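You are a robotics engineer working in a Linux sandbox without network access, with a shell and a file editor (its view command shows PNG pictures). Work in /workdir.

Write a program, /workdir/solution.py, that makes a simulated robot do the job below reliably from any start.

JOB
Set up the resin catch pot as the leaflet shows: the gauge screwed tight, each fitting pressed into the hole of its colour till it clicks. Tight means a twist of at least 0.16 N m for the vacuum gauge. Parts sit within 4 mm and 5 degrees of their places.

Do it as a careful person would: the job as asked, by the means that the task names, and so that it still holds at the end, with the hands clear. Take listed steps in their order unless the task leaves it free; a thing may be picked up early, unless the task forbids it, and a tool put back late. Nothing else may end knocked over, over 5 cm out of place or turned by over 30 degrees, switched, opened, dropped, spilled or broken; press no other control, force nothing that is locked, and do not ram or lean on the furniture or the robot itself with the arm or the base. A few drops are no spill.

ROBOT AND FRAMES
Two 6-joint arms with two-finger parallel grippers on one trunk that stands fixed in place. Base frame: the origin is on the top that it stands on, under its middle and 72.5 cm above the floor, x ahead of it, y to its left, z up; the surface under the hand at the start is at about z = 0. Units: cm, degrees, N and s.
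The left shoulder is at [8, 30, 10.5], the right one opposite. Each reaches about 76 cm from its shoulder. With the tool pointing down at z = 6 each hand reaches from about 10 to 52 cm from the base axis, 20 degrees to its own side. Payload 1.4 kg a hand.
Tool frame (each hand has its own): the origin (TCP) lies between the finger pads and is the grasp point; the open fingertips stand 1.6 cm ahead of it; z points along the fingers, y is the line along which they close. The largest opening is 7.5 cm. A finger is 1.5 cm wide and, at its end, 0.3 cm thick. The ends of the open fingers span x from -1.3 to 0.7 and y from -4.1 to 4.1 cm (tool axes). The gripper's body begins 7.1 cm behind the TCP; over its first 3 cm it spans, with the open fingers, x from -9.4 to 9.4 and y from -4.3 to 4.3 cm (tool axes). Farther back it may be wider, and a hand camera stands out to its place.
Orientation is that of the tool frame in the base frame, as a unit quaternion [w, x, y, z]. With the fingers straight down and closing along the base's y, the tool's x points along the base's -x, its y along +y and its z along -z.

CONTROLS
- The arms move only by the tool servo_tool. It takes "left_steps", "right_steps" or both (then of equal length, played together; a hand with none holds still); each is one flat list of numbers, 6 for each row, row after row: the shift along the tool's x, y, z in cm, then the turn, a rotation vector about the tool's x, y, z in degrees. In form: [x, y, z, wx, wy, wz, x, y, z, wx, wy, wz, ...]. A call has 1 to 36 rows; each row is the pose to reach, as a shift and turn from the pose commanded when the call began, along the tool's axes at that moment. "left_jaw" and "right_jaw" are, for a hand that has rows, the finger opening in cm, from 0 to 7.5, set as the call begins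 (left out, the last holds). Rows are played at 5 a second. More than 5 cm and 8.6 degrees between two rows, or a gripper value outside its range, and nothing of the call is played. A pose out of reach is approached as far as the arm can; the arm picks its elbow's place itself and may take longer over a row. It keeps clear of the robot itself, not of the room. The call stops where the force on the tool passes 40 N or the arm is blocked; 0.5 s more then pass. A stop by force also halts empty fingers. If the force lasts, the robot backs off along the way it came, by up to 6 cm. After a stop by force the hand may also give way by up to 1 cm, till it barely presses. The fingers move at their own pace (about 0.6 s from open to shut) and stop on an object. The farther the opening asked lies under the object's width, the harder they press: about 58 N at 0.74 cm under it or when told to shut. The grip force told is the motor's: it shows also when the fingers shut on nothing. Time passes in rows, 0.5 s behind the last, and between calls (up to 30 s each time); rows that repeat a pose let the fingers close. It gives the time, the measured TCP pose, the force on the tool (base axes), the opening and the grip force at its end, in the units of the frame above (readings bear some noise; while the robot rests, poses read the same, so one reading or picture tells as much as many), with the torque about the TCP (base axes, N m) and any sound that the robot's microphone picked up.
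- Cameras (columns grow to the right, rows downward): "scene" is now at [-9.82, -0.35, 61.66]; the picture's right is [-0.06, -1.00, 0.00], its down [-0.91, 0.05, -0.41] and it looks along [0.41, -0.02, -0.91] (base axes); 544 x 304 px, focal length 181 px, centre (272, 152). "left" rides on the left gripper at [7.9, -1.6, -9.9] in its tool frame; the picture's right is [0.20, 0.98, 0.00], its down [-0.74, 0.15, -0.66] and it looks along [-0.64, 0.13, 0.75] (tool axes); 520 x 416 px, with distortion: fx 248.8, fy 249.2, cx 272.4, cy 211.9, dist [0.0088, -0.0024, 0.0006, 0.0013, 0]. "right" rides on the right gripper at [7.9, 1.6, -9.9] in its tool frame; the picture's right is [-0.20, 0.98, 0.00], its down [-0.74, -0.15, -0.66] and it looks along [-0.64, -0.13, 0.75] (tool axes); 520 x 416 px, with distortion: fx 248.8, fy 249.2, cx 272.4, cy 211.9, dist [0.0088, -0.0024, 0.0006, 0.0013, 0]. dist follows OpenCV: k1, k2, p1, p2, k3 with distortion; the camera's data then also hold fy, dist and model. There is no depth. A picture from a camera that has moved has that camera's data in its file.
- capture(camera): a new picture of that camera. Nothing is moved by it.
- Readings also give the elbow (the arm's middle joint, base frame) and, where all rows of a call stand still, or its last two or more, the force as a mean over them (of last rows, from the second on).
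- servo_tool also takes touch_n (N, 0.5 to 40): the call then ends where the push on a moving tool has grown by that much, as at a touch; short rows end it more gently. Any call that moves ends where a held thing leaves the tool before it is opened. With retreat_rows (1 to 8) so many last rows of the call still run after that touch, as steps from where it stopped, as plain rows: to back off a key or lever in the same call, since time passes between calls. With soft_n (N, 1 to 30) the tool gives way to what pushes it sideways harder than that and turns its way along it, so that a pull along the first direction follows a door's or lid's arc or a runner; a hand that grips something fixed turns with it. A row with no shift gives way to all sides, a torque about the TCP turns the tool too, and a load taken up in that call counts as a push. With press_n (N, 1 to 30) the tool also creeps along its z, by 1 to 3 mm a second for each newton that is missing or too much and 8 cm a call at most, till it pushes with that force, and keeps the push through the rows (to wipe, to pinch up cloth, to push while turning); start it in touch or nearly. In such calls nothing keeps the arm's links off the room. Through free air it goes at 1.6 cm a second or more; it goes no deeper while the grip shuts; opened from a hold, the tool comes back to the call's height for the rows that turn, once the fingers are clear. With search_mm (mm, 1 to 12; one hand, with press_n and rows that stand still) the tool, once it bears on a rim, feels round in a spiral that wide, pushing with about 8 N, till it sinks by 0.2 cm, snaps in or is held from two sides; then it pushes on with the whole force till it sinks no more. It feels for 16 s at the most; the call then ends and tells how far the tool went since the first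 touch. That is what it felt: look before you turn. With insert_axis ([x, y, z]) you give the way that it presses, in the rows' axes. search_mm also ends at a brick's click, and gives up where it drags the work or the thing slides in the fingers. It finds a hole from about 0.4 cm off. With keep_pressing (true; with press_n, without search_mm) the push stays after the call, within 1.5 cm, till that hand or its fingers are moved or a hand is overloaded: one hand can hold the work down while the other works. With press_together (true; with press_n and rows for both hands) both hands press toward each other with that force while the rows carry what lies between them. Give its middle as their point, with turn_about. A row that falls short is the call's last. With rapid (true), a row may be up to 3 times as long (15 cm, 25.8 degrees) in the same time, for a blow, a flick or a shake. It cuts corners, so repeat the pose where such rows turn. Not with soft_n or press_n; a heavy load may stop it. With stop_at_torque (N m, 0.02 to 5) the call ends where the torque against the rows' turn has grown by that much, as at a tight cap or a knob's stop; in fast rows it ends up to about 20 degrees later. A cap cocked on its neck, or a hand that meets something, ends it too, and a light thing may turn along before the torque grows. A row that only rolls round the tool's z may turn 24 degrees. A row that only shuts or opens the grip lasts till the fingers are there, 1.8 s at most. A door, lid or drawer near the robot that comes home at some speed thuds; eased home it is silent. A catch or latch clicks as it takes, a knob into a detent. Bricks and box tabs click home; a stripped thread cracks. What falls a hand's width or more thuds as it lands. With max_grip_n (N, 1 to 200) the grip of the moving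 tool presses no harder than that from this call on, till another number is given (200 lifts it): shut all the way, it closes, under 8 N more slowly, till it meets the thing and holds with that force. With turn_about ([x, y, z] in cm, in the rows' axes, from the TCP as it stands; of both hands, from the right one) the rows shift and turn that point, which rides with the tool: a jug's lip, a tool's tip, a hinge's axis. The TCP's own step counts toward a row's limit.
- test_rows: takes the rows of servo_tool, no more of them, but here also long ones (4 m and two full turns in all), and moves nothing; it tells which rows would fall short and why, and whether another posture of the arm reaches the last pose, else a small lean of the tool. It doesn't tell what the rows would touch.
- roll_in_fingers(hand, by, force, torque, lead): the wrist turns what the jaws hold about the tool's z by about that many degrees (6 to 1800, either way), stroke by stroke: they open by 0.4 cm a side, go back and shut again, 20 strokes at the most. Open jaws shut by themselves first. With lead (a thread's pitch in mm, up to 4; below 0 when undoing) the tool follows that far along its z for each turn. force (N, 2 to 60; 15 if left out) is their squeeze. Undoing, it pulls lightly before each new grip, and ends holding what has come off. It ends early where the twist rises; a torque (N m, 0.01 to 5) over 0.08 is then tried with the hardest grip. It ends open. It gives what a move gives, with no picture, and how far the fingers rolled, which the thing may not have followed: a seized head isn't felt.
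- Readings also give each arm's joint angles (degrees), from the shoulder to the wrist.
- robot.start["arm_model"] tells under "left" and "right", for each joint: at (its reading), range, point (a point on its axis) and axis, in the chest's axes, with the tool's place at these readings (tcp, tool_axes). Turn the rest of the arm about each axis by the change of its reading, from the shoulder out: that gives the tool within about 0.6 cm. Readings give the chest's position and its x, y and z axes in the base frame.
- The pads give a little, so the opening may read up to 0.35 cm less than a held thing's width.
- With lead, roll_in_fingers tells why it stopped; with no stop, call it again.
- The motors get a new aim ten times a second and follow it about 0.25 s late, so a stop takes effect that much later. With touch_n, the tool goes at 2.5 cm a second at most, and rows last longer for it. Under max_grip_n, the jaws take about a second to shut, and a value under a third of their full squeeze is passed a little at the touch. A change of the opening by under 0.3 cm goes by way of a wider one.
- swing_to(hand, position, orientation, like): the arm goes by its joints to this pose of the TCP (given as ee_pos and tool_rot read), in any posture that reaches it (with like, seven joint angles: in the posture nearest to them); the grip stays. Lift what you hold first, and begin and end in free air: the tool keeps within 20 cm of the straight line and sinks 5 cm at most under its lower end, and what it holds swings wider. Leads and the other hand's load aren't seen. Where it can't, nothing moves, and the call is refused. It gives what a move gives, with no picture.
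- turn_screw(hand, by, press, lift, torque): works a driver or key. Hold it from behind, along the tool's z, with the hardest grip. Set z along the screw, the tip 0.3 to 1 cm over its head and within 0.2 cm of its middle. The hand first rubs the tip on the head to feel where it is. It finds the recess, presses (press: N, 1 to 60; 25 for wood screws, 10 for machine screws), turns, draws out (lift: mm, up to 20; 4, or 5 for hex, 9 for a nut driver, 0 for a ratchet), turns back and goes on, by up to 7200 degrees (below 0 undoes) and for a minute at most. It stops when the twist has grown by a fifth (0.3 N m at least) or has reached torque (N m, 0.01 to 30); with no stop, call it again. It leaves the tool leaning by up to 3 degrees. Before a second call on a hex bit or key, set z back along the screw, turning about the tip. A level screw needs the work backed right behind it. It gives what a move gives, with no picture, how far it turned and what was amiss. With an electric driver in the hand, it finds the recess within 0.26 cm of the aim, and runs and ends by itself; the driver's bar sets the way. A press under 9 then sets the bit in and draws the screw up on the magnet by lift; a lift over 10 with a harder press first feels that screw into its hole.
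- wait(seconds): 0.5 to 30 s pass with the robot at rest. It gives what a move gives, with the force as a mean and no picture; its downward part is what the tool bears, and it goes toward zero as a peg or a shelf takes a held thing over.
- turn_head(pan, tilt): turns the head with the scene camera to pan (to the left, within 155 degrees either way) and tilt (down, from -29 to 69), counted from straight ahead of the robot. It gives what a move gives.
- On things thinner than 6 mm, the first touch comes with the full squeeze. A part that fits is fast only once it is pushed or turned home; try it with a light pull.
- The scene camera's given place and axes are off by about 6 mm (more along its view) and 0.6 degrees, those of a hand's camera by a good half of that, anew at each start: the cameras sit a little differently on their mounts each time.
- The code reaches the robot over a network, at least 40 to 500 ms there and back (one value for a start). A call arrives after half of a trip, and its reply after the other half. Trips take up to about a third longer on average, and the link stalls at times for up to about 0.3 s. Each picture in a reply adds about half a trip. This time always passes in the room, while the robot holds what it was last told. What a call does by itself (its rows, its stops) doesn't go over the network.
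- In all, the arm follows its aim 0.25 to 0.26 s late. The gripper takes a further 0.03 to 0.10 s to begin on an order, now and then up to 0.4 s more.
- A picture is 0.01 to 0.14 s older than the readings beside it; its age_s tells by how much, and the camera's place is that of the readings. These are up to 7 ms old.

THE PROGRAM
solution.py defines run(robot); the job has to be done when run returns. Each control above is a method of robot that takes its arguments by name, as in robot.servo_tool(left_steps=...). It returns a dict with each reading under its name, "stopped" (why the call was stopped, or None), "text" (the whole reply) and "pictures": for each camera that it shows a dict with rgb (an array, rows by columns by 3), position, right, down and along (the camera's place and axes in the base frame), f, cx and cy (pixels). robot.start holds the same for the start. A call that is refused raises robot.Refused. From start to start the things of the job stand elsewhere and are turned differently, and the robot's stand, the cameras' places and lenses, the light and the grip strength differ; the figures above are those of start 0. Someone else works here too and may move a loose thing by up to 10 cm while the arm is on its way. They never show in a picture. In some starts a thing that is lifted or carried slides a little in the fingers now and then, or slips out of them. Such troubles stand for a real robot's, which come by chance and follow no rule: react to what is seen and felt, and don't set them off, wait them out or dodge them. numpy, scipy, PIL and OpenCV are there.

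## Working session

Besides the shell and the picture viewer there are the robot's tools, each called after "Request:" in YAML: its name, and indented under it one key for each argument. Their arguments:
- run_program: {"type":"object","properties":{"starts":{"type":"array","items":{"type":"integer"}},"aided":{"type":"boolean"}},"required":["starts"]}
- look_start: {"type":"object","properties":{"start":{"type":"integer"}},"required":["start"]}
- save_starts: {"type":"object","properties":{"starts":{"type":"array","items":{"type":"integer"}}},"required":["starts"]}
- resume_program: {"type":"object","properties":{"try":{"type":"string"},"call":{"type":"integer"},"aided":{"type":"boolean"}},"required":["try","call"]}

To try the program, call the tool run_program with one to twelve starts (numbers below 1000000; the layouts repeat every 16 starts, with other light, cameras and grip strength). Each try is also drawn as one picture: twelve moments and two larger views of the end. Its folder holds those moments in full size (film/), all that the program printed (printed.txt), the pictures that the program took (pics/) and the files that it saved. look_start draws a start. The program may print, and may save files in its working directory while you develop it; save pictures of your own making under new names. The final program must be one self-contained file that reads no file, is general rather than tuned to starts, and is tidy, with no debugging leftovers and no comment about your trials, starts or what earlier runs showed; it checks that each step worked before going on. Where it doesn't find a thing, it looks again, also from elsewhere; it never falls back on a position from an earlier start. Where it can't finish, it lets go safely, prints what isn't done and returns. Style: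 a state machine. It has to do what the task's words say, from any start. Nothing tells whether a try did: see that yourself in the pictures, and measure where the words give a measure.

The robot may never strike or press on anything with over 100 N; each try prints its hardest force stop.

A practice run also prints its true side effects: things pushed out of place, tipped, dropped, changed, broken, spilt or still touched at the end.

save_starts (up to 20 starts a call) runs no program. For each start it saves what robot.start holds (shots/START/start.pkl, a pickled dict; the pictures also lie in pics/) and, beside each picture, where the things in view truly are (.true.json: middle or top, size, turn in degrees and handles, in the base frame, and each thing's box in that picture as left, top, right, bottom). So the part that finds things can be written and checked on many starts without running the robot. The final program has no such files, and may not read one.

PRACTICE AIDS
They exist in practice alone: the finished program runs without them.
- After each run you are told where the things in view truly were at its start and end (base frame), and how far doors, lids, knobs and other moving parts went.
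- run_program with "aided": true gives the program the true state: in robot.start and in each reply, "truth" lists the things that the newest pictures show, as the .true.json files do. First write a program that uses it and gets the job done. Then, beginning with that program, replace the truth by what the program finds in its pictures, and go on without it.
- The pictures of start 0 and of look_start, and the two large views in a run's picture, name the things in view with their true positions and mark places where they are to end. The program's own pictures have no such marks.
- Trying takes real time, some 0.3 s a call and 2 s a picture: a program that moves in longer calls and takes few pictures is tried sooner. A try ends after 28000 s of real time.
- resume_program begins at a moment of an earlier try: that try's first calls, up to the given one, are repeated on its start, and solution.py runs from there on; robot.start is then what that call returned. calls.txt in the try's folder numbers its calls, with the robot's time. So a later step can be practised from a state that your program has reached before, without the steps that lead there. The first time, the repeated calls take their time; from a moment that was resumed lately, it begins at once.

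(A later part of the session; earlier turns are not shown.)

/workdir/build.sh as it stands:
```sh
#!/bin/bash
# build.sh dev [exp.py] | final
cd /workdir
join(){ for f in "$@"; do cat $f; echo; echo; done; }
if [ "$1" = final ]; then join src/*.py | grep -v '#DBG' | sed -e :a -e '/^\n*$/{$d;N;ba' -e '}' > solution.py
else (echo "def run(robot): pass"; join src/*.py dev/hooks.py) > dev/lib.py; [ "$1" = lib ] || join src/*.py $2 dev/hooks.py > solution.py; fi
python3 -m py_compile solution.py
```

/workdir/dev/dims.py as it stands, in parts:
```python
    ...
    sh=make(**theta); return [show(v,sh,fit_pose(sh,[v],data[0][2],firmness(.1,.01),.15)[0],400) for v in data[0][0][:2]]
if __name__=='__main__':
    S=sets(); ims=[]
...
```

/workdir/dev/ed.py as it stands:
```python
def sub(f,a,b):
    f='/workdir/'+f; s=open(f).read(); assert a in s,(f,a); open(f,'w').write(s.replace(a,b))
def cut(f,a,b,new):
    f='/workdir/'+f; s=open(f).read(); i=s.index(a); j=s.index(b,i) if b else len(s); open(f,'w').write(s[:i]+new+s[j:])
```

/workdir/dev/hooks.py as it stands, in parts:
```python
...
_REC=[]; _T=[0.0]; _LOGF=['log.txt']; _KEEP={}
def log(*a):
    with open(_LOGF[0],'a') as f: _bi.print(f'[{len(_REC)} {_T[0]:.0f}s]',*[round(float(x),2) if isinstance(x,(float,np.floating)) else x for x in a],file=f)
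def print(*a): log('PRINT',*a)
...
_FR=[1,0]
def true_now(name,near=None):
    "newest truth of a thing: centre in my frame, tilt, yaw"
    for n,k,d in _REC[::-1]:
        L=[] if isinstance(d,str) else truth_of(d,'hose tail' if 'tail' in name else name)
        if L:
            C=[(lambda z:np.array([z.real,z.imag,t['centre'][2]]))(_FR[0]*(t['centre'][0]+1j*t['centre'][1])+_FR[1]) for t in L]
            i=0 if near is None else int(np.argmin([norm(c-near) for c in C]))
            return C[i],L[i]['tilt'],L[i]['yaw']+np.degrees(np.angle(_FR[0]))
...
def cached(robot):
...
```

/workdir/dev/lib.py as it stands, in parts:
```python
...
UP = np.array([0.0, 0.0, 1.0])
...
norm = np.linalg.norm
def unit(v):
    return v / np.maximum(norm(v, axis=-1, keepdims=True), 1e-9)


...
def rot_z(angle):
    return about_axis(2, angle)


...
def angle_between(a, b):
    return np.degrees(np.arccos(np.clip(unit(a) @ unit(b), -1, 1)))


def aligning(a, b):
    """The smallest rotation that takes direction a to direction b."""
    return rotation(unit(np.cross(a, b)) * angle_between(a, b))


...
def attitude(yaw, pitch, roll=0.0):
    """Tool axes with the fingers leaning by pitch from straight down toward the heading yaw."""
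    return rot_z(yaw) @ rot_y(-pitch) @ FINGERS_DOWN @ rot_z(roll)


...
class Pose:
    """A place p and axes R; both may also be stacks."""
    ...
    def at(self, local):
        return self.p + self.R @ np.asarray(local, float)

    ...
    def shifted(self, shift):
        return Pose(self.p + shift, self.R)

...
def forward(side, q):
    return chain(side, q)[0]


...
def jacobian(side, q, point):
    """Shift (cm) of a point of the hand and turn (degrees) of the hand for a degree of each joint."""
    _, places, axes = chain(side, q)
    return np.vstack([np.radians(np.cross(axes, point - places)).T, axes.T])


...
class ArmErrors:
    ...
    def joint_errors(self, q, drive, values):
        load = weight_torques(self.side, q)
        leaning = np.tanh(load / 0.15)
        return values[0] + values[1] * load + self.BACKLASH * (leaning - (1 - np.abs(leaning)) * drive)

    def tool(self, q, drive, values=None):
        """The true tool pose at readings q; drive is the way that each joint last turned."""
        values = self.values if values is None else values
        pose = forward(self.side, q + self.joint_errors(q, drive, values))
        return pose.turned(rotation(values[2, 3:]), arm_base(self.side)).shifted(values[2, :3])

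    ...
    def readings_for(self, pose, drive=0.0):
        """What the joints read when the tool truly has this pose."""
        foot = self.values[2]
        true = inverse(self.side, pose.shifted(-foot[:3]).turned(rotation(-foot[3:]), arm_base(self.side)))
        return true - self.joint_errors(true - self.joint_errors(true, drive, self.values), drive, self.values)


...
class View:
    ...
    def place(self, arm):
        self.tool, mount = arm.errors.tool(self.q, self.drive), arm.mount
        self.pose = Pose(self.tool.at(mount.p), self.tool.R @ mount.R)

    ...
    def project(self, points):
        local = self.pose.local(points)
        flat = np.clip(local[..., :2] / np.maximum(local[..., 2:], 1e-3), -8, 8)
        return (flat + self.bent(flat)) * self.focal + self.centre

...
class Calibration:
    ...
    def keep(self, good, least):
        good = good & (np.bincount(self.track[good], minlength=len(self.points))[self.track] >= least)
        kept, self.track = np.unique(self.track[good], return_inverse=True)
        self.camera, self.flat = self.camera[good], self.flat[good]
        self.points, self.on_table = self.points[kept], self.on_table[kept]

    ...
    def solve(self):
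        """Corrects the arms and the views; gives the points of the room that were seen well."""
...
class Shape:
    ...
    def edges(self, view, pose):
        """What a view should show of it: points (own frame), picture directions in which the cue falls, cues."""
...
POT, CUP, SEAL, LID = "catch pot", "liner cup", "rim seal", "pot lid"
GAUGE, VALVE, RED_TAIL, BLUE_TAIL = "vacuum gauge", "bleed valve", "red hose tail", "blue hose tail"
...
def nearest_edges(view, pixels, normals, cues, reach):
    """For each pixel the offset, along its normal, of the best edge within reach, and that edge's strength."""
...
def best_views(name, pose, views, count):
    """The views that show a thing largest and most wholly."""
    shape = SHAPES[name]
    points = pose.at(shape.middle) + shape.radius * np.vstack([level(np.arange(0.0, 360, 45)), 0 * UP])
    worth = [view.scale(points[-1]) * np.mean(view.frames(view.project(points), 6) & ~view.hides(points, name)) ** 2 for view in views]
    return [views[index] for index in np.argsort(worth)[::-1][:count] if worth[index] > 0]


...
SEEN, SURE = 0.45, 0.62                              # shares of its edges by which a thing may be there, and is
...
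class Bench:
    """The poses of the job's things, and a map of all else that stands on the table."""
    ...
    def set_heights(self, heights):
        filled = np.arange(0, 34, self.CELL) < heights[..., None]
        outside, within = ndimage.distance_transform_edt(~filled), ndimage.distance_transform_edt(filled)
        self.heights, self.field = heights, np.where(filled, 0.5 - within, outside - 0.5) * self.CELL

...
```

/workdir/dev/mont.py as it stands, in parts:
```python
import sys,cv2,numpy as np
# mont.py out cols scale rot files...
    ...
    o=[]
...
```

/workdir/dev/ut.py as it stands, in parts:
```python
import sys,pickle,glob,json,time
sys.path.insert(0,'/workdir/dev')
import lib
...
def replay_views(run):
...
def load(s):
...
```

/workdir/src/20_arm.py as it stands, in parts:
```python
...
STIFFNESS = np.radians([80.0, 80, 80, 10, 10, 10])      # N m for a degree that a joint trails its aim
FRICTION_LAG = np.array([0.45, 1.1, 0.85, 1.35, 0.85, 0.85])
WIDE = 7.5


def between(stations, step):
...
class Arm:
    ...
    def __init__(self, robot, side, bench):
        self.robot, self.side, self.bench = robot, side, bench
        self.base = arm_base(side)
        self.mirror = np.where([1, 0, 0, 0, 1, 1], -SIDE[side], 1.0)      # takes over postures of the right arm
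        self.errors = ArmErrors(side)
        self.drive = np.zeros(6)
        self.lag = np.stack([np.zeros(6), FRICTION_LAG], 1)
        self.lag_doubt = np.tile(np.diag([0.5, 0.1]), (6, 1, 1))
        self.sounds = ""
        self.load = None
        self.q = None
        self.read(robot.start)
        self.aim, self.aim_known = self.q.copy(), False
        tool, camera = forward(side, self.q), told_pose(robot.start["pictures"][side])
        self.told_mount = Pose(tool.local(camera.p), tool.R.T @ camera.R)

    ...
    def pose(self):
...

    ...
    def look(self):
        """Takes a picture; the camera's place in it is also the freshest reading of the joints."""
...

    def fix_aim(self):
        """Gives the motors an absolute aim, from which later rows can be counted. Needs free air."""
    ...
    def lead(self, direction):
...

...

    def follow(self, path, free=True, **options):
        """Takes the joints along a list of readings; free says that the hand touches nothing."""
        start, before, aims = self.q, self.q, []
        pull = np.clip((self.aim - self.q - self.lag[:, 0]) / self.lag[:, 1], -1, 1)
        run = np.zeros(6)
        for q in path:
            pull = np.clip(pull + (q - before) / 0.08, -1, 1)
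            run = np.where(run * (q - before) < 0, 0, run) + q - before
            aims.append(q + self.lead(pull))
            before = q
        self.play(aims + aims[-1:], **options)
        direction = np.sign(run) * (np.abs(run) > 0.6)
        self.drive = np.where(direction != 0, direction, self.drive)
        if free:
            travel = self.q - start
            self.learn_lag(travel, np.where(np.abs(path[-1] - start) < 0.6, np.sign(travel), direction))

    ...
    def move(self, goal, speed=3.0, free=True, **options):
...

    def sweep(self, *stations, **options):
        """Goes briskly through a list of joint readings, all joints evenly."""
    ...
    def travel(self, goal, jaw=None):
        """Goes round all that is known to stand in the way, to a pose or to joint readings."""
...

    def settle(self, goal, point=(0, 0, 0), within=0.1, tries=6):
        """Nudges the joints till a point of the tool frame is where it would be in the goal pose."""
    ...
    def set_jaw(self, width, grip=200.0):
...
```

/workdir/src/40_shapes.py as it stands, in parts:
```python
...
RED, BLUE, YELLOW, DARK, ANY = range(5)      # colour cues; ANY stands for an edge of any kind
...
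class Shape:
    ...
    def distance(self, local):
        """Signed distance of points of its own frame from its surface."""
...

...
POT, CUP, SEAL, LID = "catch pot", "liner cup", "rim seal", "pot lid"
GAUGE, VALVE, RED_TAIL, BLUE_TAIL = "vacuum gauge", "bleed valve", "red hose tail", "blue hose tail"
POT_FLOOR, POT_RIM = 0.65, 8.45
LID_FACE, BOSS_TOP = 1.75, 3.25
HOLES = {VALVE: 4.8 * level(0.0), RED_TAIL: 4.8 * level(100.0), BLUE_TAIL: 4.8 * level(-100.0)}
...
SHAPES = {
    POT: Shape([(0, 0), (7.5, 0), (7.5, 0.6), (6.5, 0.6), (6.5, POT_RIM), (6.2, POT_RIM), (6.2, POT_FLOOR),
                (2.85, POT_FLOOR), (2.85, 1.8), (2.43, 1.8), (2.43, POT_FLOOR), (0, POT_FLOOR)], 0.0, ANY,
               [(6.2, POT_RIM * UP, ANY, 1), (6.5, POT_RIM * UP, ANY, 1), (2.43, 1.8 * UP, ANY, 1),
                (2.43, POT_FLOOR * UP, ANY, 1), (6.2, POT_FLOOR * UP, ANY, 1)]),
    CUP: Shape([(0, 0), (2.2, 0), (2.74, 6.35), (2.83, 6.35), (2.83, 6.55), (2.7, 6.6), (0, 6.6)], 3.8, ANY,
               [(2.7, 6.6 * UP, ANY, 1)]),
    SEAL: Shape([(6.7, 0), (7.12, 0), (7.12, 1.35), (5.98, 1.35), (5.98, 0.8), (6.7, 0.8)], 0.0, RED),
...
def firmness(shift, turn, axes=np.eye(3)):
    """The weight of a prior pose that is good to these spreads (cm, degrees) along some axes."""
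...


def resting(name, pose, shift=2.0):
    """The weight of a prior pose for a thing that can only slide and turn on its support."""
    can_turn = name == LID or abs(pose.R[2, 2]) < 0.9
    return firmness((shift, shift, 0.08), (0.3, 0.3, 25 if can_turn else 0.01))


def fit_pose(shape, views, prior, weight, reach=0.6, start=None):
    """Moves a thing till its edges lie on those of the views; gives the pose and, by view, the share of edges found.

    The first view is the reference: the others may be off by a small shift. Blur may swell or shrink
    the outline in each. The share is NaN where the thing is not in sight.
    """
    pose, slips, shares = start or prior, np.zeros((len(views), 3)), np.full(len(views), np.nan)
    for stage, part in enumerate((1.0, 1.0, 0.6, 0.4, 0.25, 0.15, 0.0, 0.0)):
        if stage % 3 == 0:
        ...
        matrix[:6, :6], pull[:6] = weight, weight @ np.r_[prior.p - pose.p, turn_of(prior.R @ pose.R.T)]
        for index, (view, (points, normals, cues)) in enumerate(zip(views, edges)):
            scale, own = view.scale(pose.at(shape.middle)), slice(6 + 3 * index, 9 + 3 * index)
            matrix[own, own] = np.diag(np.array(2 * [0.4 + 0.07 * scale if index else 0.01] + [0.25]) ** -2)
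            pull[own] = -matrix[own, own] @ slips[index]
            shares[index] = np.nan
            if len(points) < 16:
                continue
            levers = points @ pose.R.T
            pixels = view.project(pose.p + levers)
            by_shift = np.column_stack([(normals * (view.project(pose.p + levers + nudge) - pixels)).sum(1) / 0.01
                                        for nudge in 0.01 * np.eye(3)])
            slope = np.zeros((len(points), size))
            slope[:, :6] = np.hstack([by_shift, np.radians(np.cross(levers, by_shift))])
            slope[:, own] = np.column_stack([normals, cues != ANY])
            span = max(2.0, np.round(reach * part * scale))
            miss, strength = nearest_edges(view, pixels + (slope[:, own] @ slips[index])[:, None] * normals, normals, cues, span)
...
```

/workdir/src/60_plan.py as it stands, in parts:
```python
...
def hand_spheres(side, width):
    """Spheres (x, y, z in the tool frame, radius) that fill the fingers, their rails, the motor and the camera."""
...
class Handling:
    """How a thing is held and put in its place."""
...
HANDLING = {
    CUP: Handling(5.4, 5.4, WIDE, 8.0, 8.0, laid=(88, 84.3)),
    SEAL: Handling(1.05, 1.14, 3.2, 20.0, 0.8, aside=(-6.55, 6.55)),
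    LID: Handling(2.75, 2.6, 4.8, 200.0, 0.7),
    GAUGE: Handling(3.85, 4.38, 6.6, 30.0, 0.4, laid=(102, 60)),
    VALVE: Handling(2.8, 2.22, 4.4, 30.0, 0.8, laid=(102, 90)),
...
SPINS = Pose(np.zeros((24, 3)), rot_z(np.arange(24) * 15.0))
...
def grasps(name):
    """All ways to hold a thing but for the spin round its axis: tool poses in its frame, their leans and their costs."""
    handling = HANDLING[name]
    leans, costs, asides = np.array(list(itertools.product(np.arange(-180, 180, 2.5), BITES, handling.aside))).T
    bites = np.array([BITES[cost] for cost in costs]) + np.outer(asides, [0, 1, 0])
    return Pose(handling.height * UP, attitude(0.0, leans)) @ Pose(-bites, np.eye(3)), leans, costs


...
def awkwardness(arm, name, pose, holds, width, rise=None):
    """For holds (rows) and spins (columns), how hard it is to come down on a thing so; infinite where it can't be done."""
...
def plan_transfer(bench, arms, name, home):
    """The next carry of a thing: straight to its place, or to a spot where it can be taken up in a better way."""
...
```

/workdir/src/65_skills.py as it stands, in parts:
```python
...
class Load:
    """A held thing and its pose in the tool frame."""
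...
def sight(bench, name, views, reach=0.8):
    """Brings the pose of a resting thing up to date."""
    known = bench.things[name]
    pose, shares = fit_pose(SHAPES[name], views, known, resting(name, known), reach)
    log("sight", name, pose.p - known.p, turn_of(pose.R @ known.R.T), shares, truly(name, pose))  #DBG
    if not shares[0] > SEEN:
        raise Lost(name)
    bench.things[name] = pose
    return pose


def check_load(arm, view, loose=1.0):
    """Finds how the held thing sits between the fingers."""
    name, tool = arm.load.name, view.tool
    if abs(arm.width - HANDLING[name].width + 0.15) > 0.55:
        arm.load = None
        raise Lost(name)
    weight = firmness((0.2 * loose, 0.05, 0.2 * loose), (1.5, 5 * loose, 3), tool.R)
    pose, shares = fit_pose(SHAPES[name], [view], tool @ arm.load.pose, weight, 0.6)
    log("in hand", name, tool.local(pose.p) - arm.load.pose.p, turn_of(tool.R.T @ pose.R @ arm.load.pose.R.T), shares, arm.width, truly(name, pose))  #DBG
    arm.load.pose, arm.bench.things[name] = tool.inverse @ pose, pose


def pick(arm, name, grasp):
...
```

View /workdir/runs/010_start0/film.png

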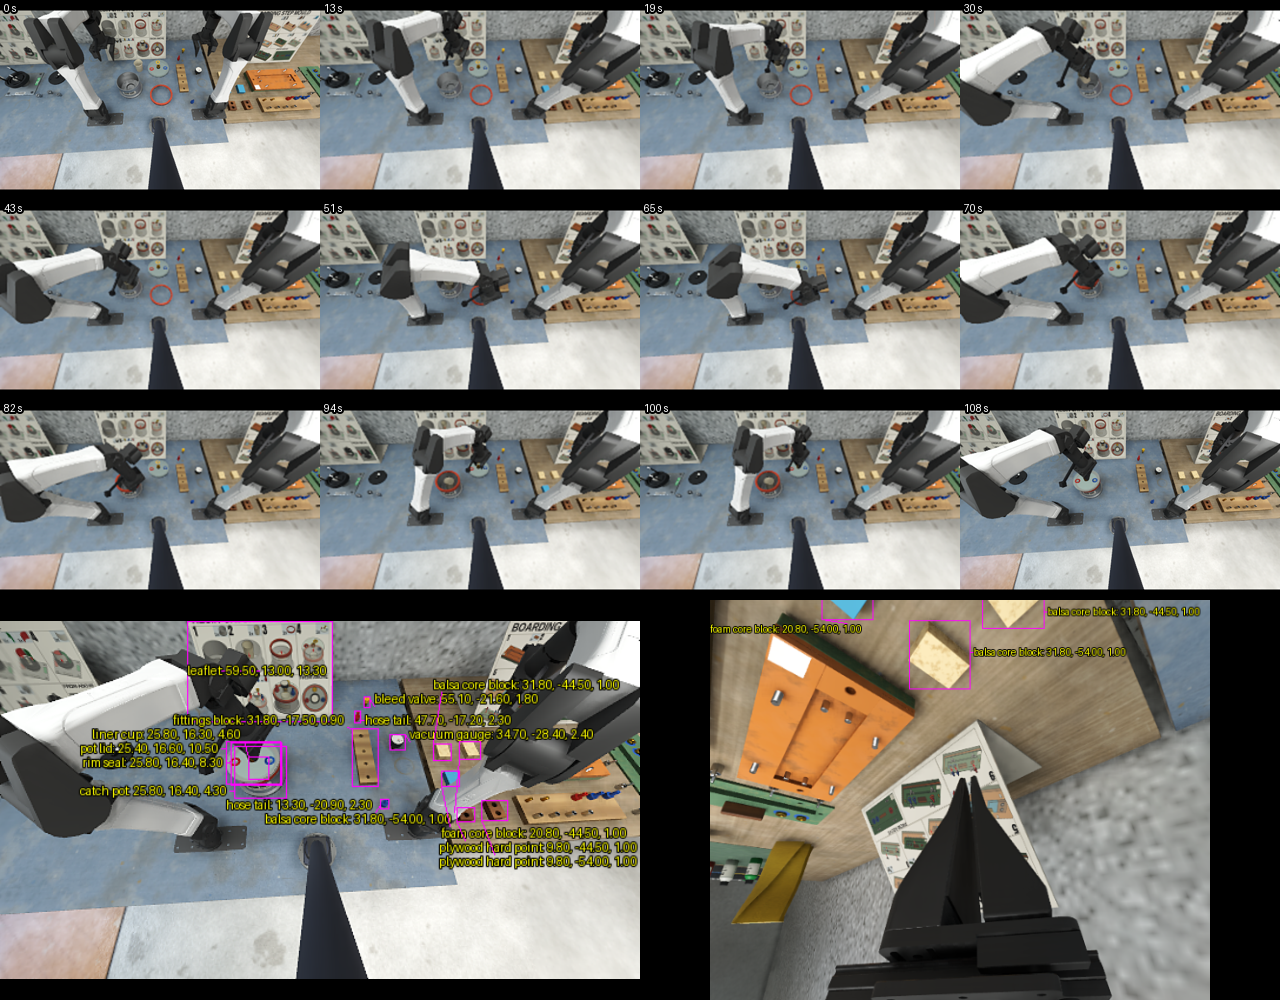

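```bash
cd /workdir && ls runs/010_start0/pics | tr '\n' ' '; P=runs/010_start0/pics; python3 dev/mont.py tmp/a.png 3 0.85 1 $(ls $P/*left.png | sed -n '3p;4p;6p;7p;8p;18p')
```

```text
000_left.json 000_left.png 000_right.json 000_right.png 000_scene.json 000_scene.png 009_left.json 009_left.png 012_left.json 012_left.png 018_left.json 018_left.png 020_left.json 020_left.png 023_left.json 023_left.png 031_left.json 031_left.png 036_left.json 036_left.png 039_left.json 039_left.png 042_left.json 042_left.png 051_left.json 051_left.png 054_left.json 054_left.png 056_left.json 056_left.png 061_left.json 061_left.png 066_left.json 066_left.png 069_left.json 069_left.png 072_left.json 072_left.png 081_left.json 081_left.png 084_left.json 084_left.png 086_left.json 086_left.png 
```

View /workdir/tmp/a.png

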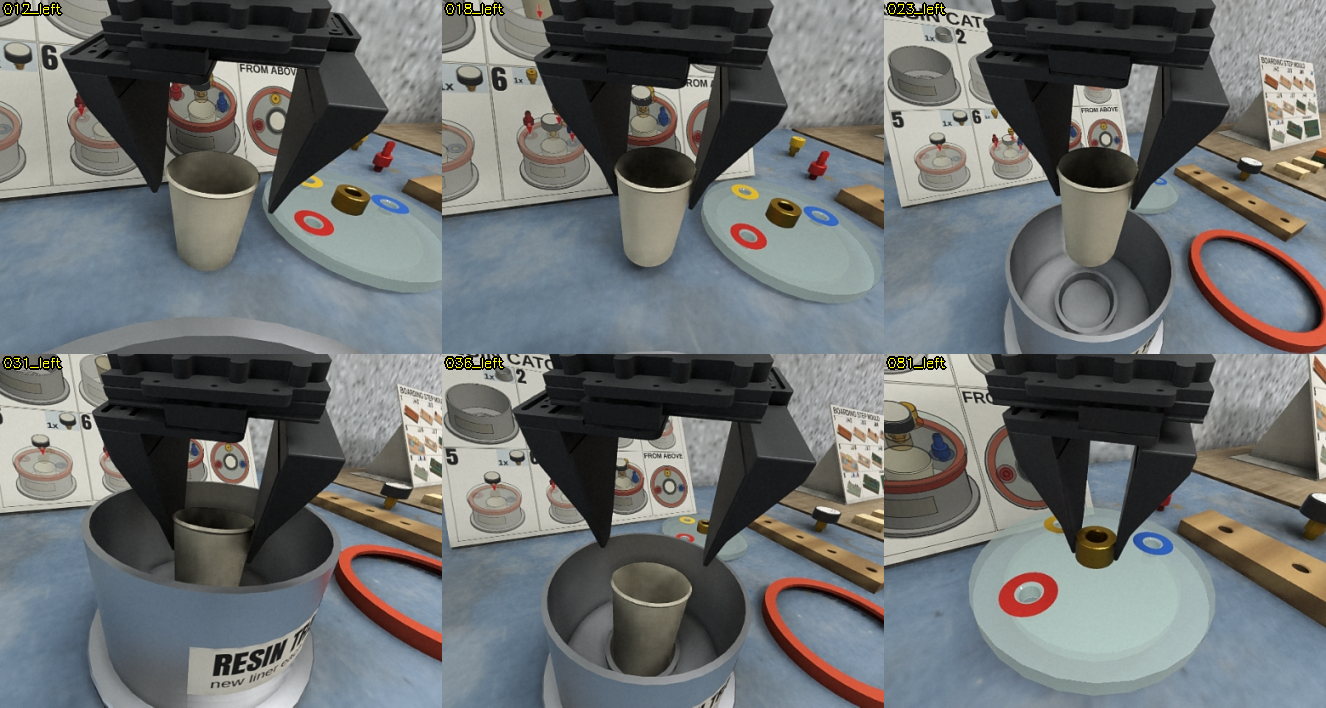

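```bash
cd /workdir && python3 - <<'EOF'
import sys; sys.path.insert(0,'/workdir/dev')
from ed import *
sub('src/40_shapes.py','def fit_pose(shape, views, prior, weight, reach=0.6, start=None):','def fit_pose(shape, views, prior, weight, reach=0.6, start=None, squash=np.eye(3)):')
sub('src/40_shapes.py','levers = points @ pose.R.T','levers = (points - shape.middle) @ pose.R.T @ squash + pose.R @ shape.middle')
sub('src/20_arm.py','''        if free:
            travel''','''        _KEEP.setdefault("lag", []).append((self.side, self.q, self.aim, direction, self.q - start, free, len(path), self.load and self.load.name))  #DBG
        if free:
            travel''')
EOF
cat >> dev/ut.py <<'EOF'
def rerun(run):
    "views of a cached-calibration run, with the truth at each"
    s=run.split('start')[-1].split('_')[0]; run='/workdir/runs/'+run; arms,V=replay_views(run); K=pickle.load(open(run+'/keep.pkl','rb'))
    if 'values' in K:
        b=Bench(); b.balance=K['balance']; b.set_heights(K['heights']); vals=K['values']; lib._FR[:]=K.get('frame',[1,0])
    else:
        A,_,_,_,fr=pickle.load(open(f'/workdir/cache/{s}.pkl','rb')); b=pickle.load(open(f'/workdir/cache/b{s}.pkl','rb')); lib._FR[:]=fr; vals=[a.errors.values for a in A]
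    for a,c in zip(arms,vals): a.errors.values=c; a.bench=b
    rec=pickle.load(open(run+'/rec.pkl','rb'))[1]; idx=[i for i,r in enumerate(rec) if r[0]=='capture']
    for v,i in zip(V,idx):
        v.bench=b; v.rec=rec[:i+1]
        if v.side: v.place(arms[v.side=='right'])
    return arms,{i+1:v for v,i in zip(V,idx)},b
def tpose(v,name,near=None):
    lib._REC[:]=v.rec; c,t,y=true_now(name,near); return Pose(c-SHAPES[name].middle,rot_z(y+90.))
EOF
./build.sh lib; cd dev; cat > t.py <<'EOF'
from ut import *
for run,ks in (('010_start0',(10,14,18)),('010_start1',(10,13,17))):
    arms,V,b=rerun(run)
    for k in ks:
        v=V[k]; p=tpose(v,CUP); R=v.tool.R; y=R[:,1]; x=np.cross(y,UP)
        for sy,sx in (((1,1),) if k==10 else ((.87,1),(.87,1.06),(.87,1.12),(.84,1.0),(.84,1.08))):
            S=np.eye(3)+(sy-1)*np.outer(y,y)+(sx-1)*np.outer(x,x)
            q,sh=fit_pose(SHAPES[CUP],[v],p,firmness((.3,.3,.3),(3,5,3),R),.6,squash=S)
            print(k,sy,sx,sh,(q.at(3.3*UP)-p.at(3.3*UP))@np.column_stack([x,y,UP]),round(angle_between(q.R[:,2],UP),1))
EOF
python3 t.py
```

```text
10 1 1 [0.94] [-0.12  0.01  0.09] 0.4
14 0.87 1 [0.99] [-0.1   0.03  0.12] 0.6
14 0.87 1.06 [0.98] [ 0.12  0.04 -0.  ] 1.5
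14 0.87 1.12 [0.82] [ 0.24  0.07 -0.13] 1.3
14 0.84 1.0 [0.91] [-0.21  0.02  0.18] 0.8
14 0.84 1.08 [0.83] [-0.04  0.02  0.07] 2.2
18 0.87 1 [0.98] [-0.07 -0.08  0.06] 0.6
18 0.87 1.06 [0.96] [ 0.14 -0.07 -0.05] 0.9
18 0.87 1.12 [0.85] [ 0.27 -0.06 -0.14] 1.9
18 0.84 1.0 [0.9] [-0.2  -0.09  0.13] 0.8
18 0.84 1.08 [0.84] [-0.1  -0.1   0.04] 1.8
10 1 1 [0.89] [-0.17 -0.03  0.12] 0.4
13 0.87 1 [0.89] [-0.19  0.08  0.16] 1.9
13 0.87 1.06 [0.8] [0.04 0.13 0.02] 3.0
13 0.87 1.12 [0.78] [ 0.19  0.16 -0.09] 4.3
13 0.84 1.0 [0.79] [-0.27  0.11  0.21] 2.1
13 0.84 1.08 [0.77] [-0.04  0.16  0.05] 3.8
17 0.87 1 [0.87] [-0.14  0.01  0.2 ] 1.7
17 0.87 1.06 [0.84] [-0.11 -0.    0.15] 3.2
17 0.87 1.12 [0.78] [0.05 0.03 0.04] 4.5
17 0.84 1.0 [0.72] [-0.15  0.06  0.21] 1.6
17 0.84 1.08 [0.72] [-0.08  0.07  0.14] 3.8
```

```bash
cd /workdir/dev; cat > resid.py <<'EOF'
from ut import *
# residual (cm) of the edges by ring of the profile, with the thing held at z=0
def resid(name,sets):
    sh=SHAPES[name]; rows={}
    for vs,p in sets:
        p=Pose(p.p*[1,1,0]+(p.p[2] if p.p[2]>.5 else 0)*UP,aligning(p.R[:,2],UP)@p.R)
        q,s=fit_pose(sh,vs,p,firmness((1,1,.01),(.01,.01,10 if name==LID else .01)),.4)
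        for v in vs:
            pts,n,c=sh.edges(v,q); w=q.p+pts@q.R.T; px=v.project(w); m,st=nearest_edges(v,px,n,c,4.)
            out=unit(pts*[1,1,0])@q.R.T; dr=((v.project(w+.01*out)-px)*n).sum(1)*100; dz=((v.project(w+.01*UP)-px)*n).sum(1)*100
            for P,a,b,mm,ss in zip(pts,dr,dz,m,st):
                r=norm(P[:2]); corner=np.abs(sh.profile[:,1]-P[2]).min()<1e-6
                if ss>.06: rows.setdefault((round(r,2),round(P[2],2)) if corner else (round(r*2)/2,-round(P[2])),[]).append((a,b,mm))
    for k,R in sorted(rows.items()):
        R=np.array(R)
        if len(R)<25: continue
        w=np.ones(len(R))
        for _ in range(8):
            x=np.linalg.solve(R[:,:2].T@(w[:,None]*R[:,:2])+300*np.eye(2),R[:,:2].T@(w*R[:,2])); w=1/(1+(R[:,2]-R[:,:2]@x)**2/.5)
        print(name,[float(a) for a in k],len(R),x)
if __name__=='__main__':
  D={n:[] for n in (CUP,POT,SEAL,GAUGE,VALVE,RED_TAIL)}
  for s in (0,1,2,5,7):
    arms,V,P,T=load(s); b=pickle.load(open(f'/workdir/cache/b{s}.pkl','rb'))
    for v in V: v.bench=b
    for n in D:
        if b.things[n].R[2,2]>.9: D[n].append((best_views(n,b.things[n],V,5),b.things[n]))
  for n in D: resid(n,D[n])
EOF
python3 resid.py
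```

```text
liner cup [2.0, 0.0] 89 [ 0.01 -0.  ]
liner cup [2.2, 0.0] 626 [ 0.01 -0.03]
liner cup [2.5, -6.0] 82 [ 0.03 -0.  ]
liner cup [2.5, -5.0] 185 [ 0.03 -0.  ]
liner cup [2.5, -4.0] 192 [ 0.03 -0.  ]
liner cup [2.5, -3.0] 192 [ 0.02 -0.  ]
liner cup [2.5, -2.0] 141 [ 0.02 -0.  ]
liner cup [2.5, -1.0] 184 [ 0.01 -0.  ]
liner cup [2.7, 6.6] 1990 [0.04 0.05]
liner cup [2.83, 6.35] 320 [0.05 0.03]
liner cup [2.83, 6.55] 1000 [0.04 0.  ]
liner cup [3.0, -6.0] 49 [0.04 0.  ]
catch pot [2.43, 0.65] 209 [-0.    0.12]
catch pot [2.43, 1.8] 318 [ 0.12 -0.07]
catch pot [6.2, 0.65] 363 [0.03 0.12]
catch pot [6.2, 8.45] 2332 [-0.05  0.04]
catch pot [6.5, -8.0] 91 [-0. -0.]
catch pot [6.5, -7.0] 92 [-0.03 -0.  ]
catch pot [6.5, -6.0] 128 [-0.02 -0.  ]
catch pot [6.5, -5.0] 85 [-0.01 -0.  ]
catch pot [6.5, -4.0] 69 [-0.02 -0.  ]
catch pot [6.5, -3.0] 77 [-0.02 -0.  ]
catch pot [6.5, 8.45] 3667 [-0.09 -0.11]
catch pot [7.5, 0.0] 1037 [-0.05  0.03]
catch pot [7.5, 0.6] 535 [-0.02  0.15]
rim seal [5.98, 0.8] 1130 [-0.06  0.03]
rim seal [5.98, 1.35] 949 [-0.06 -0.08]
rim seal [6.7, 0.0] 508 [-0.24  0.2 ]
rim seal [7.0, -1.0] 134 [0.03 0.  ]
rim seal [7.0, 0.0] 45 [0.01 0.  ]
rim seal [7.12, 0.0] 938 [-0.02  0.17]
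rim seal [7.12, 1.35] 1435 [0.03 0.  ]
vacuum gauge [0.5, -1.0] 71 [ 0.09 -0.  ]
vacuum gauge [0.5, 0.0] 282 [0.   0.01]
vacuum gauge [0.6, 0.1] 303 [-0.02 -0.  ]
vacuum gauge [0.87, 1.3] 165 [ 0.   -0.07]
vacuum gauge [1.0, -2.0] 25 [-0. -0.]
vacuum gauge [1.95, 4.8] 1376 [ 0.02 -0.01]
vacuum gauge [2.0, -5.0] 45 [ 0.03 -0.  ]
vacuum gauge [2.0, -4.0] 193 [-0.01 -0.  ]
vacuum gauge [2.0, -3.0] 150 [-0.03  0.  ]
vacuum gauge [2.19, 2.87] 602 [-0.02  0.01]
vacuum gauge [2.19, 4.72] 493 [0.02 0.04]
bleed valve [0.4, 0.0] 240 [-0.02  0.14]
bleed valve [0.48, 0.1] 370 [-0.05  0.09]
bleed valve [0.5, -1.0] 30 [-0.04 -0.  ]
bleed valve [0.5, 0.0] 123 [-0.06  0.05]
bleed valve [0.77, 1.0] 315 [-0.06  0.12]
bleed valve [1.0, -3.0] 345 [-0.02 -0.  ]
bleed valve [1.0, -2.0] 142 [-0.04 -0.  ]
bleed valve [1.0, -1.0] 100 [-0.05 -0.  ]
bleed valve [1.11, 2.15] 392 [-0.04  0.03]
bleed valve [1.11, 3.5] 608 [ 0.01 -0.06]
red hose tail [0.4, 0.0] 220 [-0.02  0.16]
red hose tail [0.42, 4.5] 269 [-0.1  -0.12]
red hose tail [0.48, 0.1] 276 [-0.07  0.1 ]
red hose tail [0.5, -4.0] 258 [-0.07  0.01]
red hose tail [0.5, -3.0] 168 [-0.04  0.  ]
red hose tail [0.5, 0.0] 94 [-0.1   0.05]
red hose tail [0.52, 3.9] 138 [-0.05  0.01]
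red hose tail [1.0, -2.0] 160 [-0.09 -0.  ]
red hose tail [1.0, -1.0] 157 [-0.12 -0.  ]
red hose tail [1.0, 0.95] 354 [-0.12  0.13]
red hose tail [1.0, 2.2] 345 [-0.06  0.11]
```

```bash
cd /workdir && python3 - <<'EOF'
import sys; sys.path.insert(0,'/workdir/dev')
from ed import *
sub('src/40_shapes.py','''[(0, 0), (2.2, 0), (2.74, 6.35), (2.83, 6.35), (2.83, 6.55), (2.7, 6.6), (0, 6.6)], 3.8, ANY,
               [(2.7, 6.6 * UP, ANY, 1)]''','''[(0, 0), (2.2, 0), (2.78, 6.38), (2.87, 6.38), (2.87, 6.57), (2.74, 6.65), (0, 6.65)], 3.8, ANY,
               [(2.74, 6.65 * UP, ANY, 1)]''')
sub('src/40_shapes.py','POT_FLOOR, POT_RIM = 0.65, 8.45','POT_FLOOR, POT_RIM = 0.75, 8.45')
sub('src/40_shapes.py','(7.5, 0), (7.5, 0.6), (6.5, 0.6), (6.5, POT_RIM)','(7.47, 0), (7.47, POT_FLOOR), (6.48, POT_FLOOR), (6.48, POT_RIM)')
sub('src/40_shapes.py','2.43','2.48')
sub('src/60_plan.py','''    return Pose(handling.height * UP, attitude(0.0, leans)) @ Pose(-bites, np.eye(3)), leans, costs
''','''    holds = Pose(handling.height * UP, attitude(0.0, leans)) @ Pose(-bites, np.eye(3))
    spheres = hand_spheres("left", handling.width + 0.6)
    gaps = SHAPES[name].distance(holds.p[:, None] + spheres[:, :3] @ holds.R.transpose(0, 2, 1)) - spheres[:, 3]
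    clear = gaps.min(1) > 0.15
    return holds[clear], leans[clear], costs[clear]
''')
sub('src/60_plan.py','Handling(5.4, 5.4, WIDE, 8.0','Handling(5.4, 5.6, WIDE, 5.0')
sub('src/60_plan.py','Handling(2.75, 2.6','Handling(2.95, 2.6')
sub('src/60_plan.py','Handling(1.05, 1.14','Handling(0.9, 1.14')
sub('src/20_arm.py','''        self.load = None
''','''        self.load = None
        self.push = 0.0
''')
sub('src/20_arm.py','''    def follow(self, path, free=True, **options):
        """Takes the joints along a list of readings; free says that the hand touches nothing."""
''','''    def follow(self, path, free=True, push=0.0, **options):
        """Takes the joints along a list of readings, to end pushing down with a force; free says that the hand touches nothing."""
''')
sub('src/20_arm.py','''        for q in path:
''','''        for q, force in zip(path, np.linspace(self.push, push, len(path) + 1)[1:]):
''')
sub('src/20_arm.py','''            aims.append(q + self.lead(pull))
            before = q
''','''            torques = np.degrees(jacobian(self.side, q, forward(self.side, q).p)[2]) * -force / 100
            aims.append(q + self.lead(pull) + torques / STIFFNESS)
            before = q
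        self.push = push
''')
sub('src/20_arm.py','''            torques = np.degrees(jacobian(self.side, q, forward(self.side, q).p)[2]) * -force / 100
''','''            true = q + self.errors.joint_errors(q, 0.0, self.errors.values)
            point = forward(self.side, true).at(self.load.pose.p if self.load else FINGER_TIP)
            torques = np.degrees(jacobian(self.side, true, point)[2]) * -force / 100
''')
sub('src/20_arm.py','WIDE = 7.5\n','WIDE = 7.5\nFINGER_TIP = np.array([0.4, 0.0, 1.6])\n')
sub('src/65_skills.py','''    pose, shares = fit_pose(SHAPES[name], [view], tool @ arm.load.pose, weight, 0.6)
''','''    squash = np.eye(3) + (name == CUP) * ((arm.width + 0.15) / HANDLING[CUP].width - 1) * np.outer(tool.R[:, 1], tool.R[:, 1])
    pose, shares = fit_pose(SHAPES[name], [view], tool @ arm.load.pose, weight, 0.6, squash=squash)
''')
sub('src/65_skills.py','''> 0.55:''','''> 0.35 + 0.12 * HANDLING[name].width:''')
sub('src/65_skills.py','''    if not shares[0] > SEEN:''','''    if shares[0] < SEEN:''')
sub('src/40_shapes.py','firmness((shift, shift, 0.08), (0.3, 0.3,','firmness((shift, shift, 0.02), (0.1, 0.1,')
EOF
cat > dev/e3.py <<'EOF'
PARKED = np.array([-37, -4, -3, -18, 0, 0])
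def bring(arm,name,home,support,gap):
    h=HANDLING[name]; b=arm.bench; depth=h.depth if support else 0
    hold=arm.load.pose.inverse
    if name==LID: spin=SPINS[0]
    else: spin=SPINS[awkwardness(arm,name,home(),hold[None],h.width+.9,depth+2.5)[0].argmin()]
    goal=lambda up:(home()@spin@arm.load.pose.inverse).shifted(up*UP)
    arm.travel(goal(depth+2.5))
    v=arm.look(); check_load(arm,v); support and sight(b,support,[v])
    arm.move(goal(depth+gap),0.7)
    v2=arm.look(); check_load(arm,v2,.3); support and sight(b,support,[v2,v],.4)
    arm.settle(goal(depth+gap),arm.load.pose.p)
    return goal
def rel(name,sup,b):
    t=true_now(name,b.things[name].p); u=true_now(sup); o=u[0]-(4.3 if sup==POT else 1.65)*UP+rot_z(u[2]+90)@HOLES.get(name,0*UP); log('TRUE',name,t[0]-o-SHAPES[name].middle,t[1],round(t[2]),sup,u[0],u[1],round(u[2]))
def release(arm,name,home,sup):
    b=arm.bench; h=HANDLING[name]
    arm.follow([arm.q]*3,False)
    arm.set_jaw(h.width+1.2); arm.load=None; b.things[name]=home
    arm.move(arm.pose.shifted(4*UP),1.); v=arm.look(); rel(name,sup,b)
    try: sight(b,name,[v])
    except Lost: pass
def screw(arm,b):
    name=GAUGE; holds,leans,costs=grasps(name); hold=holds[np.argmin(abs(leans-15)+costs)]
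    c=awkwardness(arm,name,b.things[name],hold[None],5.6,1.)[0]; log('spins',c)
    q=arm.errors.readings_for(b.things[name]@SPINS@hold); mid=np.nanargmin(np.where(np.isfinite(c),abs(q[:,5]),999))
    at=lambda a:b.things[name]@SPINS[mid]@Pose(0*UP,rot_z(a))@hold
    arm.travel(at(0).shifted(5*UP),6.); v=arm.look(); sight(b,LID,[v]); sight(b,name,[v]); b.things[name].p[:2]=b.things[LID].p[:2]
    arm.move(at(0),1.)
    for stroke in range(12):
        arm.move(at(75),3.); arm.settle(at(75),within=.15,tries=2); arm.set_jaw(0,10); arm.load=Load(name,hold.inverse)
        arm.follow([arm.q]*2,False,push=4.)
        tight=False
        for a in (25,-25,-75):
            arm.follow(arm.errors.readings_for(b.things[name]@SPINS[mid]@Pose(np.zeros((8,3)),rot_z(np.linspace(a+50,a,9)[1:]))@hold),False,push=4.)
            log('turn',stroke,a,arm.aim-arm.q,arm.torque,arm.pose.p-at(a).p,arm.squeeze)
        arm.look(); rel(name,LID,b)
        arm.follow([arm.q]*2,False); arm.set_jaw(5.6); arm.load=None
    arm.move(at(0),3.); arm.move(at(0).shifted(5*UP),1.); arm.look(); rel(name,LID,b)
def run(robot):
    arms,b=cached(robot)
    for a in arms:
        a.sweep(np.array([0,-5,3,-23,0,0.]),jaw=0.3); a.fix_aim()
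    def use(arm):
        o=arms[arm is arms[0]]
        if abs(o.q-PARKED*o.mirror).max()>5: o.travel(PARKED*o.mirror)
        return arm
    for name,z in ((CUP,.75),(SEAL,7.65),(LID,8.3),(GAUGE,2.85),(BLUE_TAIL,.95),(VALVE,.95),(RED_TAIL,.95)):
        sup=POT if name in (CUP,SEAL,LID) else LID; h=HANDLING[name]
        home=lambda:Pose(b.things[sup].at(HOLES.get(name,0*UP)+z*UP),b.things[sup].R)
        for k in range(3):
            tr=plan_transfer(b,arms,name,home()); arm=use(tr.arm)
            pick(arm,name,tr.grasp)
            if tr.final: break
            goal=bring(arm,name,lambda:tr.goal,None,.6); arm.move(goal(-.15),.3,False); release(arm,name,tr.goal,sup)
        goal=bring(arm,name,home,sup,.6)
        if name==CUP:
            arm.move(goal(1.8),1.); arm.settle(goal(1.6),arm.load.pose.p)
        arm.move(goal(0),.3,False); 
        for f in ((1.5,) if name==CUP else (2,5,9,13,17,21,26) if name in HOLES else (3,)):
            arm.follow([arm.errors.readings_for(goal(0))]*4,False,push=f)
            log('down',f,(arm.pose@arm.load.pose).p-home().p,arm.force)
            if f<6: check_load(arm,arm.look())
            rel(name,sup,b)
        release(arm,name,home(),sup)
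        if name==GAUGE: screw(use(arms[0]),b)
EOF
./build.sh dev dev/e3.py
```

```text
(no output)
```

Request:
run_program:
  starts: [0,7]
  aided: true

```text
start 0: the program ran to its end; ended at 501 s after 249 calls; force stops 0; side effects: cp out is still touched; picture: runs/011_start0/film.png
truly, at the start (base frame, cm): catch pot middle [25.8, 16.4, 4.3], turned -88.0 degrees; liner cup middle [40.8, 11.1, 3.3], turned -144.0 degrees; rim seal middle [19.7, -2.7, 0.7], turned 24.0 degrees; pot lid middle [40.5, -2.1, 1.7], turned -88.0 degrees; vacuum gauge middle [34.7, -28.4, 2.4], turned -71.0 degrees; hose tail middle [47.7, -17.2, 2.3], turned -96.0 degrees; hose tail middle [13.3, -20.9, 2.3], turned -79.0 degrees; bleed valve middle [55.1, -21.6, 1.8], turned 9.0 degrees; fittings block middle [31.8, -17.5, 0.9], turned -90.0 degrees; balsa core block middle [31.8, -44.5, 1.0], turned -93.0 degrees; leaflet middle [59.5, 13.0, 13.3], turned -90.0 degrees; foam core block middle [20.8, -54.0, 1.0], turned -95.0 degrees; plywood hard point middle [9.8, -44.5, 1.0], turned -94.0 degrees; cover nut middle [22.8, 60.0, 1.2], turned -90.0 degrees; light cover middle [36.8, 66.0, 1.0], turned -90.0 degrees; plywood hard point middle [9.8, -54.0, 1.0], turned -86.0 degrees
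truly, at the end (base frame, cm): catch pot middle [25.8, 16.4, 4.3], turned -88.0 degrees; liner cup middle [25.9, 16.3, 4.2], turned -146.0 degrees; rim seal middle [25.7, 16.4, 8.3], turned -9.0 degrees; pot lid middle [25.6, 16.6, 10.0], turned -173.0 degrees; vacuum gauge middle [25.6, 16.6, 13.0], turned -95.0 degrees; hose tail middle [47.7, -17.2, 2.3], turned -96.0 degrees; hose tail middle [24.9, 11.3, 16.2], turned -36.0 degrees; bleed valve middle [55.1, -21.6, 1.8], turned 9.0 degrees; balsa core block middle [31.8, -44.5, 1.0], turned -93.0 degrees; balsa core block middle [31.8, -54.0, 1.0], turned -87.0 degrees; foam core block middle [20.8, -44.5, 1.0], turned -85.0 degrees; foam core block middle [20.8, -54.0, 1.0], turned -95.0 degrees; plywood hard point middle [9.8, -44.5, 1.0], turned -94.0 degrees; plywood hard point middle [9.8, -54.0, 1.0], turned -86.0 degrees; fittings block middle [31.8, -17.5, 0.9], turned -90.0 degrees; leaflet middle [59.5, 13.0, 13.3], turned -90.0 degrees
CRASH Lost('the pot lid is not where it was')

start 7: the program ran to its end; ended at 157 s after 114 calls; force stops 0; side effects: none; picture: runs/011_start7/film.png
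truly, at the start (base frame, cm): catch pot middle [37.5, 15.8, 4.3], turned -110.0 degrees; liner cup middle [33.1, 34.0, 3.3], turned 36.0 degrees; rim seal middle [20.5, -3.7, 0.7], turned -82.0 degrees; pot lid middle [41.3, -3.0, 1.7], turned -90.0 degrees; vacuum gauge middle [25.9, -28.1, 2.4], turned 79.0 degrees; hose tail middle [18.4, 9.4, 2.3], turned -50.0 degrees; hose tail middle [46.7, -16.6, 2.3], turned -52.0 degrees; bleed valve middle [7.9, -12.2, 1.8], turned -91.0 degrees; fittings block middle [31.8, -17.5, 0.9], turned -90.0 degrees; balsa core block middle [31.8, -44.5, 1.0], turned -93.0 degrees; leaflet middle [59.5, 13.0, 13.3], turned -90.0 degrees; balsa core block middle [31.8, -54.0, 1.0], turned -87.0 degrees; foam core block middle [20.8, -54.0, 1.0], turned -95.0 degrees; plywood hard point middle [9.8, -44.5, 1.0], turned -94.0 degrees; cover nut middle [22.8, 60.0, 1.2], turned -90.0 degrees; light cover middle [36.8, 66.0, 1.0], turned -90.0 degrees
truly, at the end (base frame, cm): catch pot middle [37.5, 15.8, 4.3], turned -110.0 degrees; liner cup middle [37.7, 15.9, 4.2], turned 10.0 degrees; rim seal middle [37.5, 15.7, 8.3], turned -39.0 degrees; pot lid middle [37.7, 15.8, 10.0], turned -90.0 degrees; vacuum gauge middle [37.7, 15.8, 13.4], turned 163.0 degrees; hose tail middle [18.4, 9.4, 2.3], turned -50.0 degrees; hose tail middle [46.7, -16.6, 2.3], turned -52.0 degrees; bleed valve middle [7.9, -12.2, 1.8], turned -91.0 degrees; leaflet middle [59.5, 13.0, 13.3], turned -90.0 degrees; cover nut middle [22.8, 60.0, 1.2], turned -90.0 degrees; cover nut middle [24.8, 66.0, 1.2], turned -90.0 degrees; light cover middle [36.8, 66.0, 1.0], turned -90.0 degrees; cover nut middle [22.8, 72.0, 1.2], turned -90.0 degrees;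 fittings block middle [31.8, -17.5, 0.9], turned -90.0 degrees
CRASH Setback('the right arm cannot reach that far')
```

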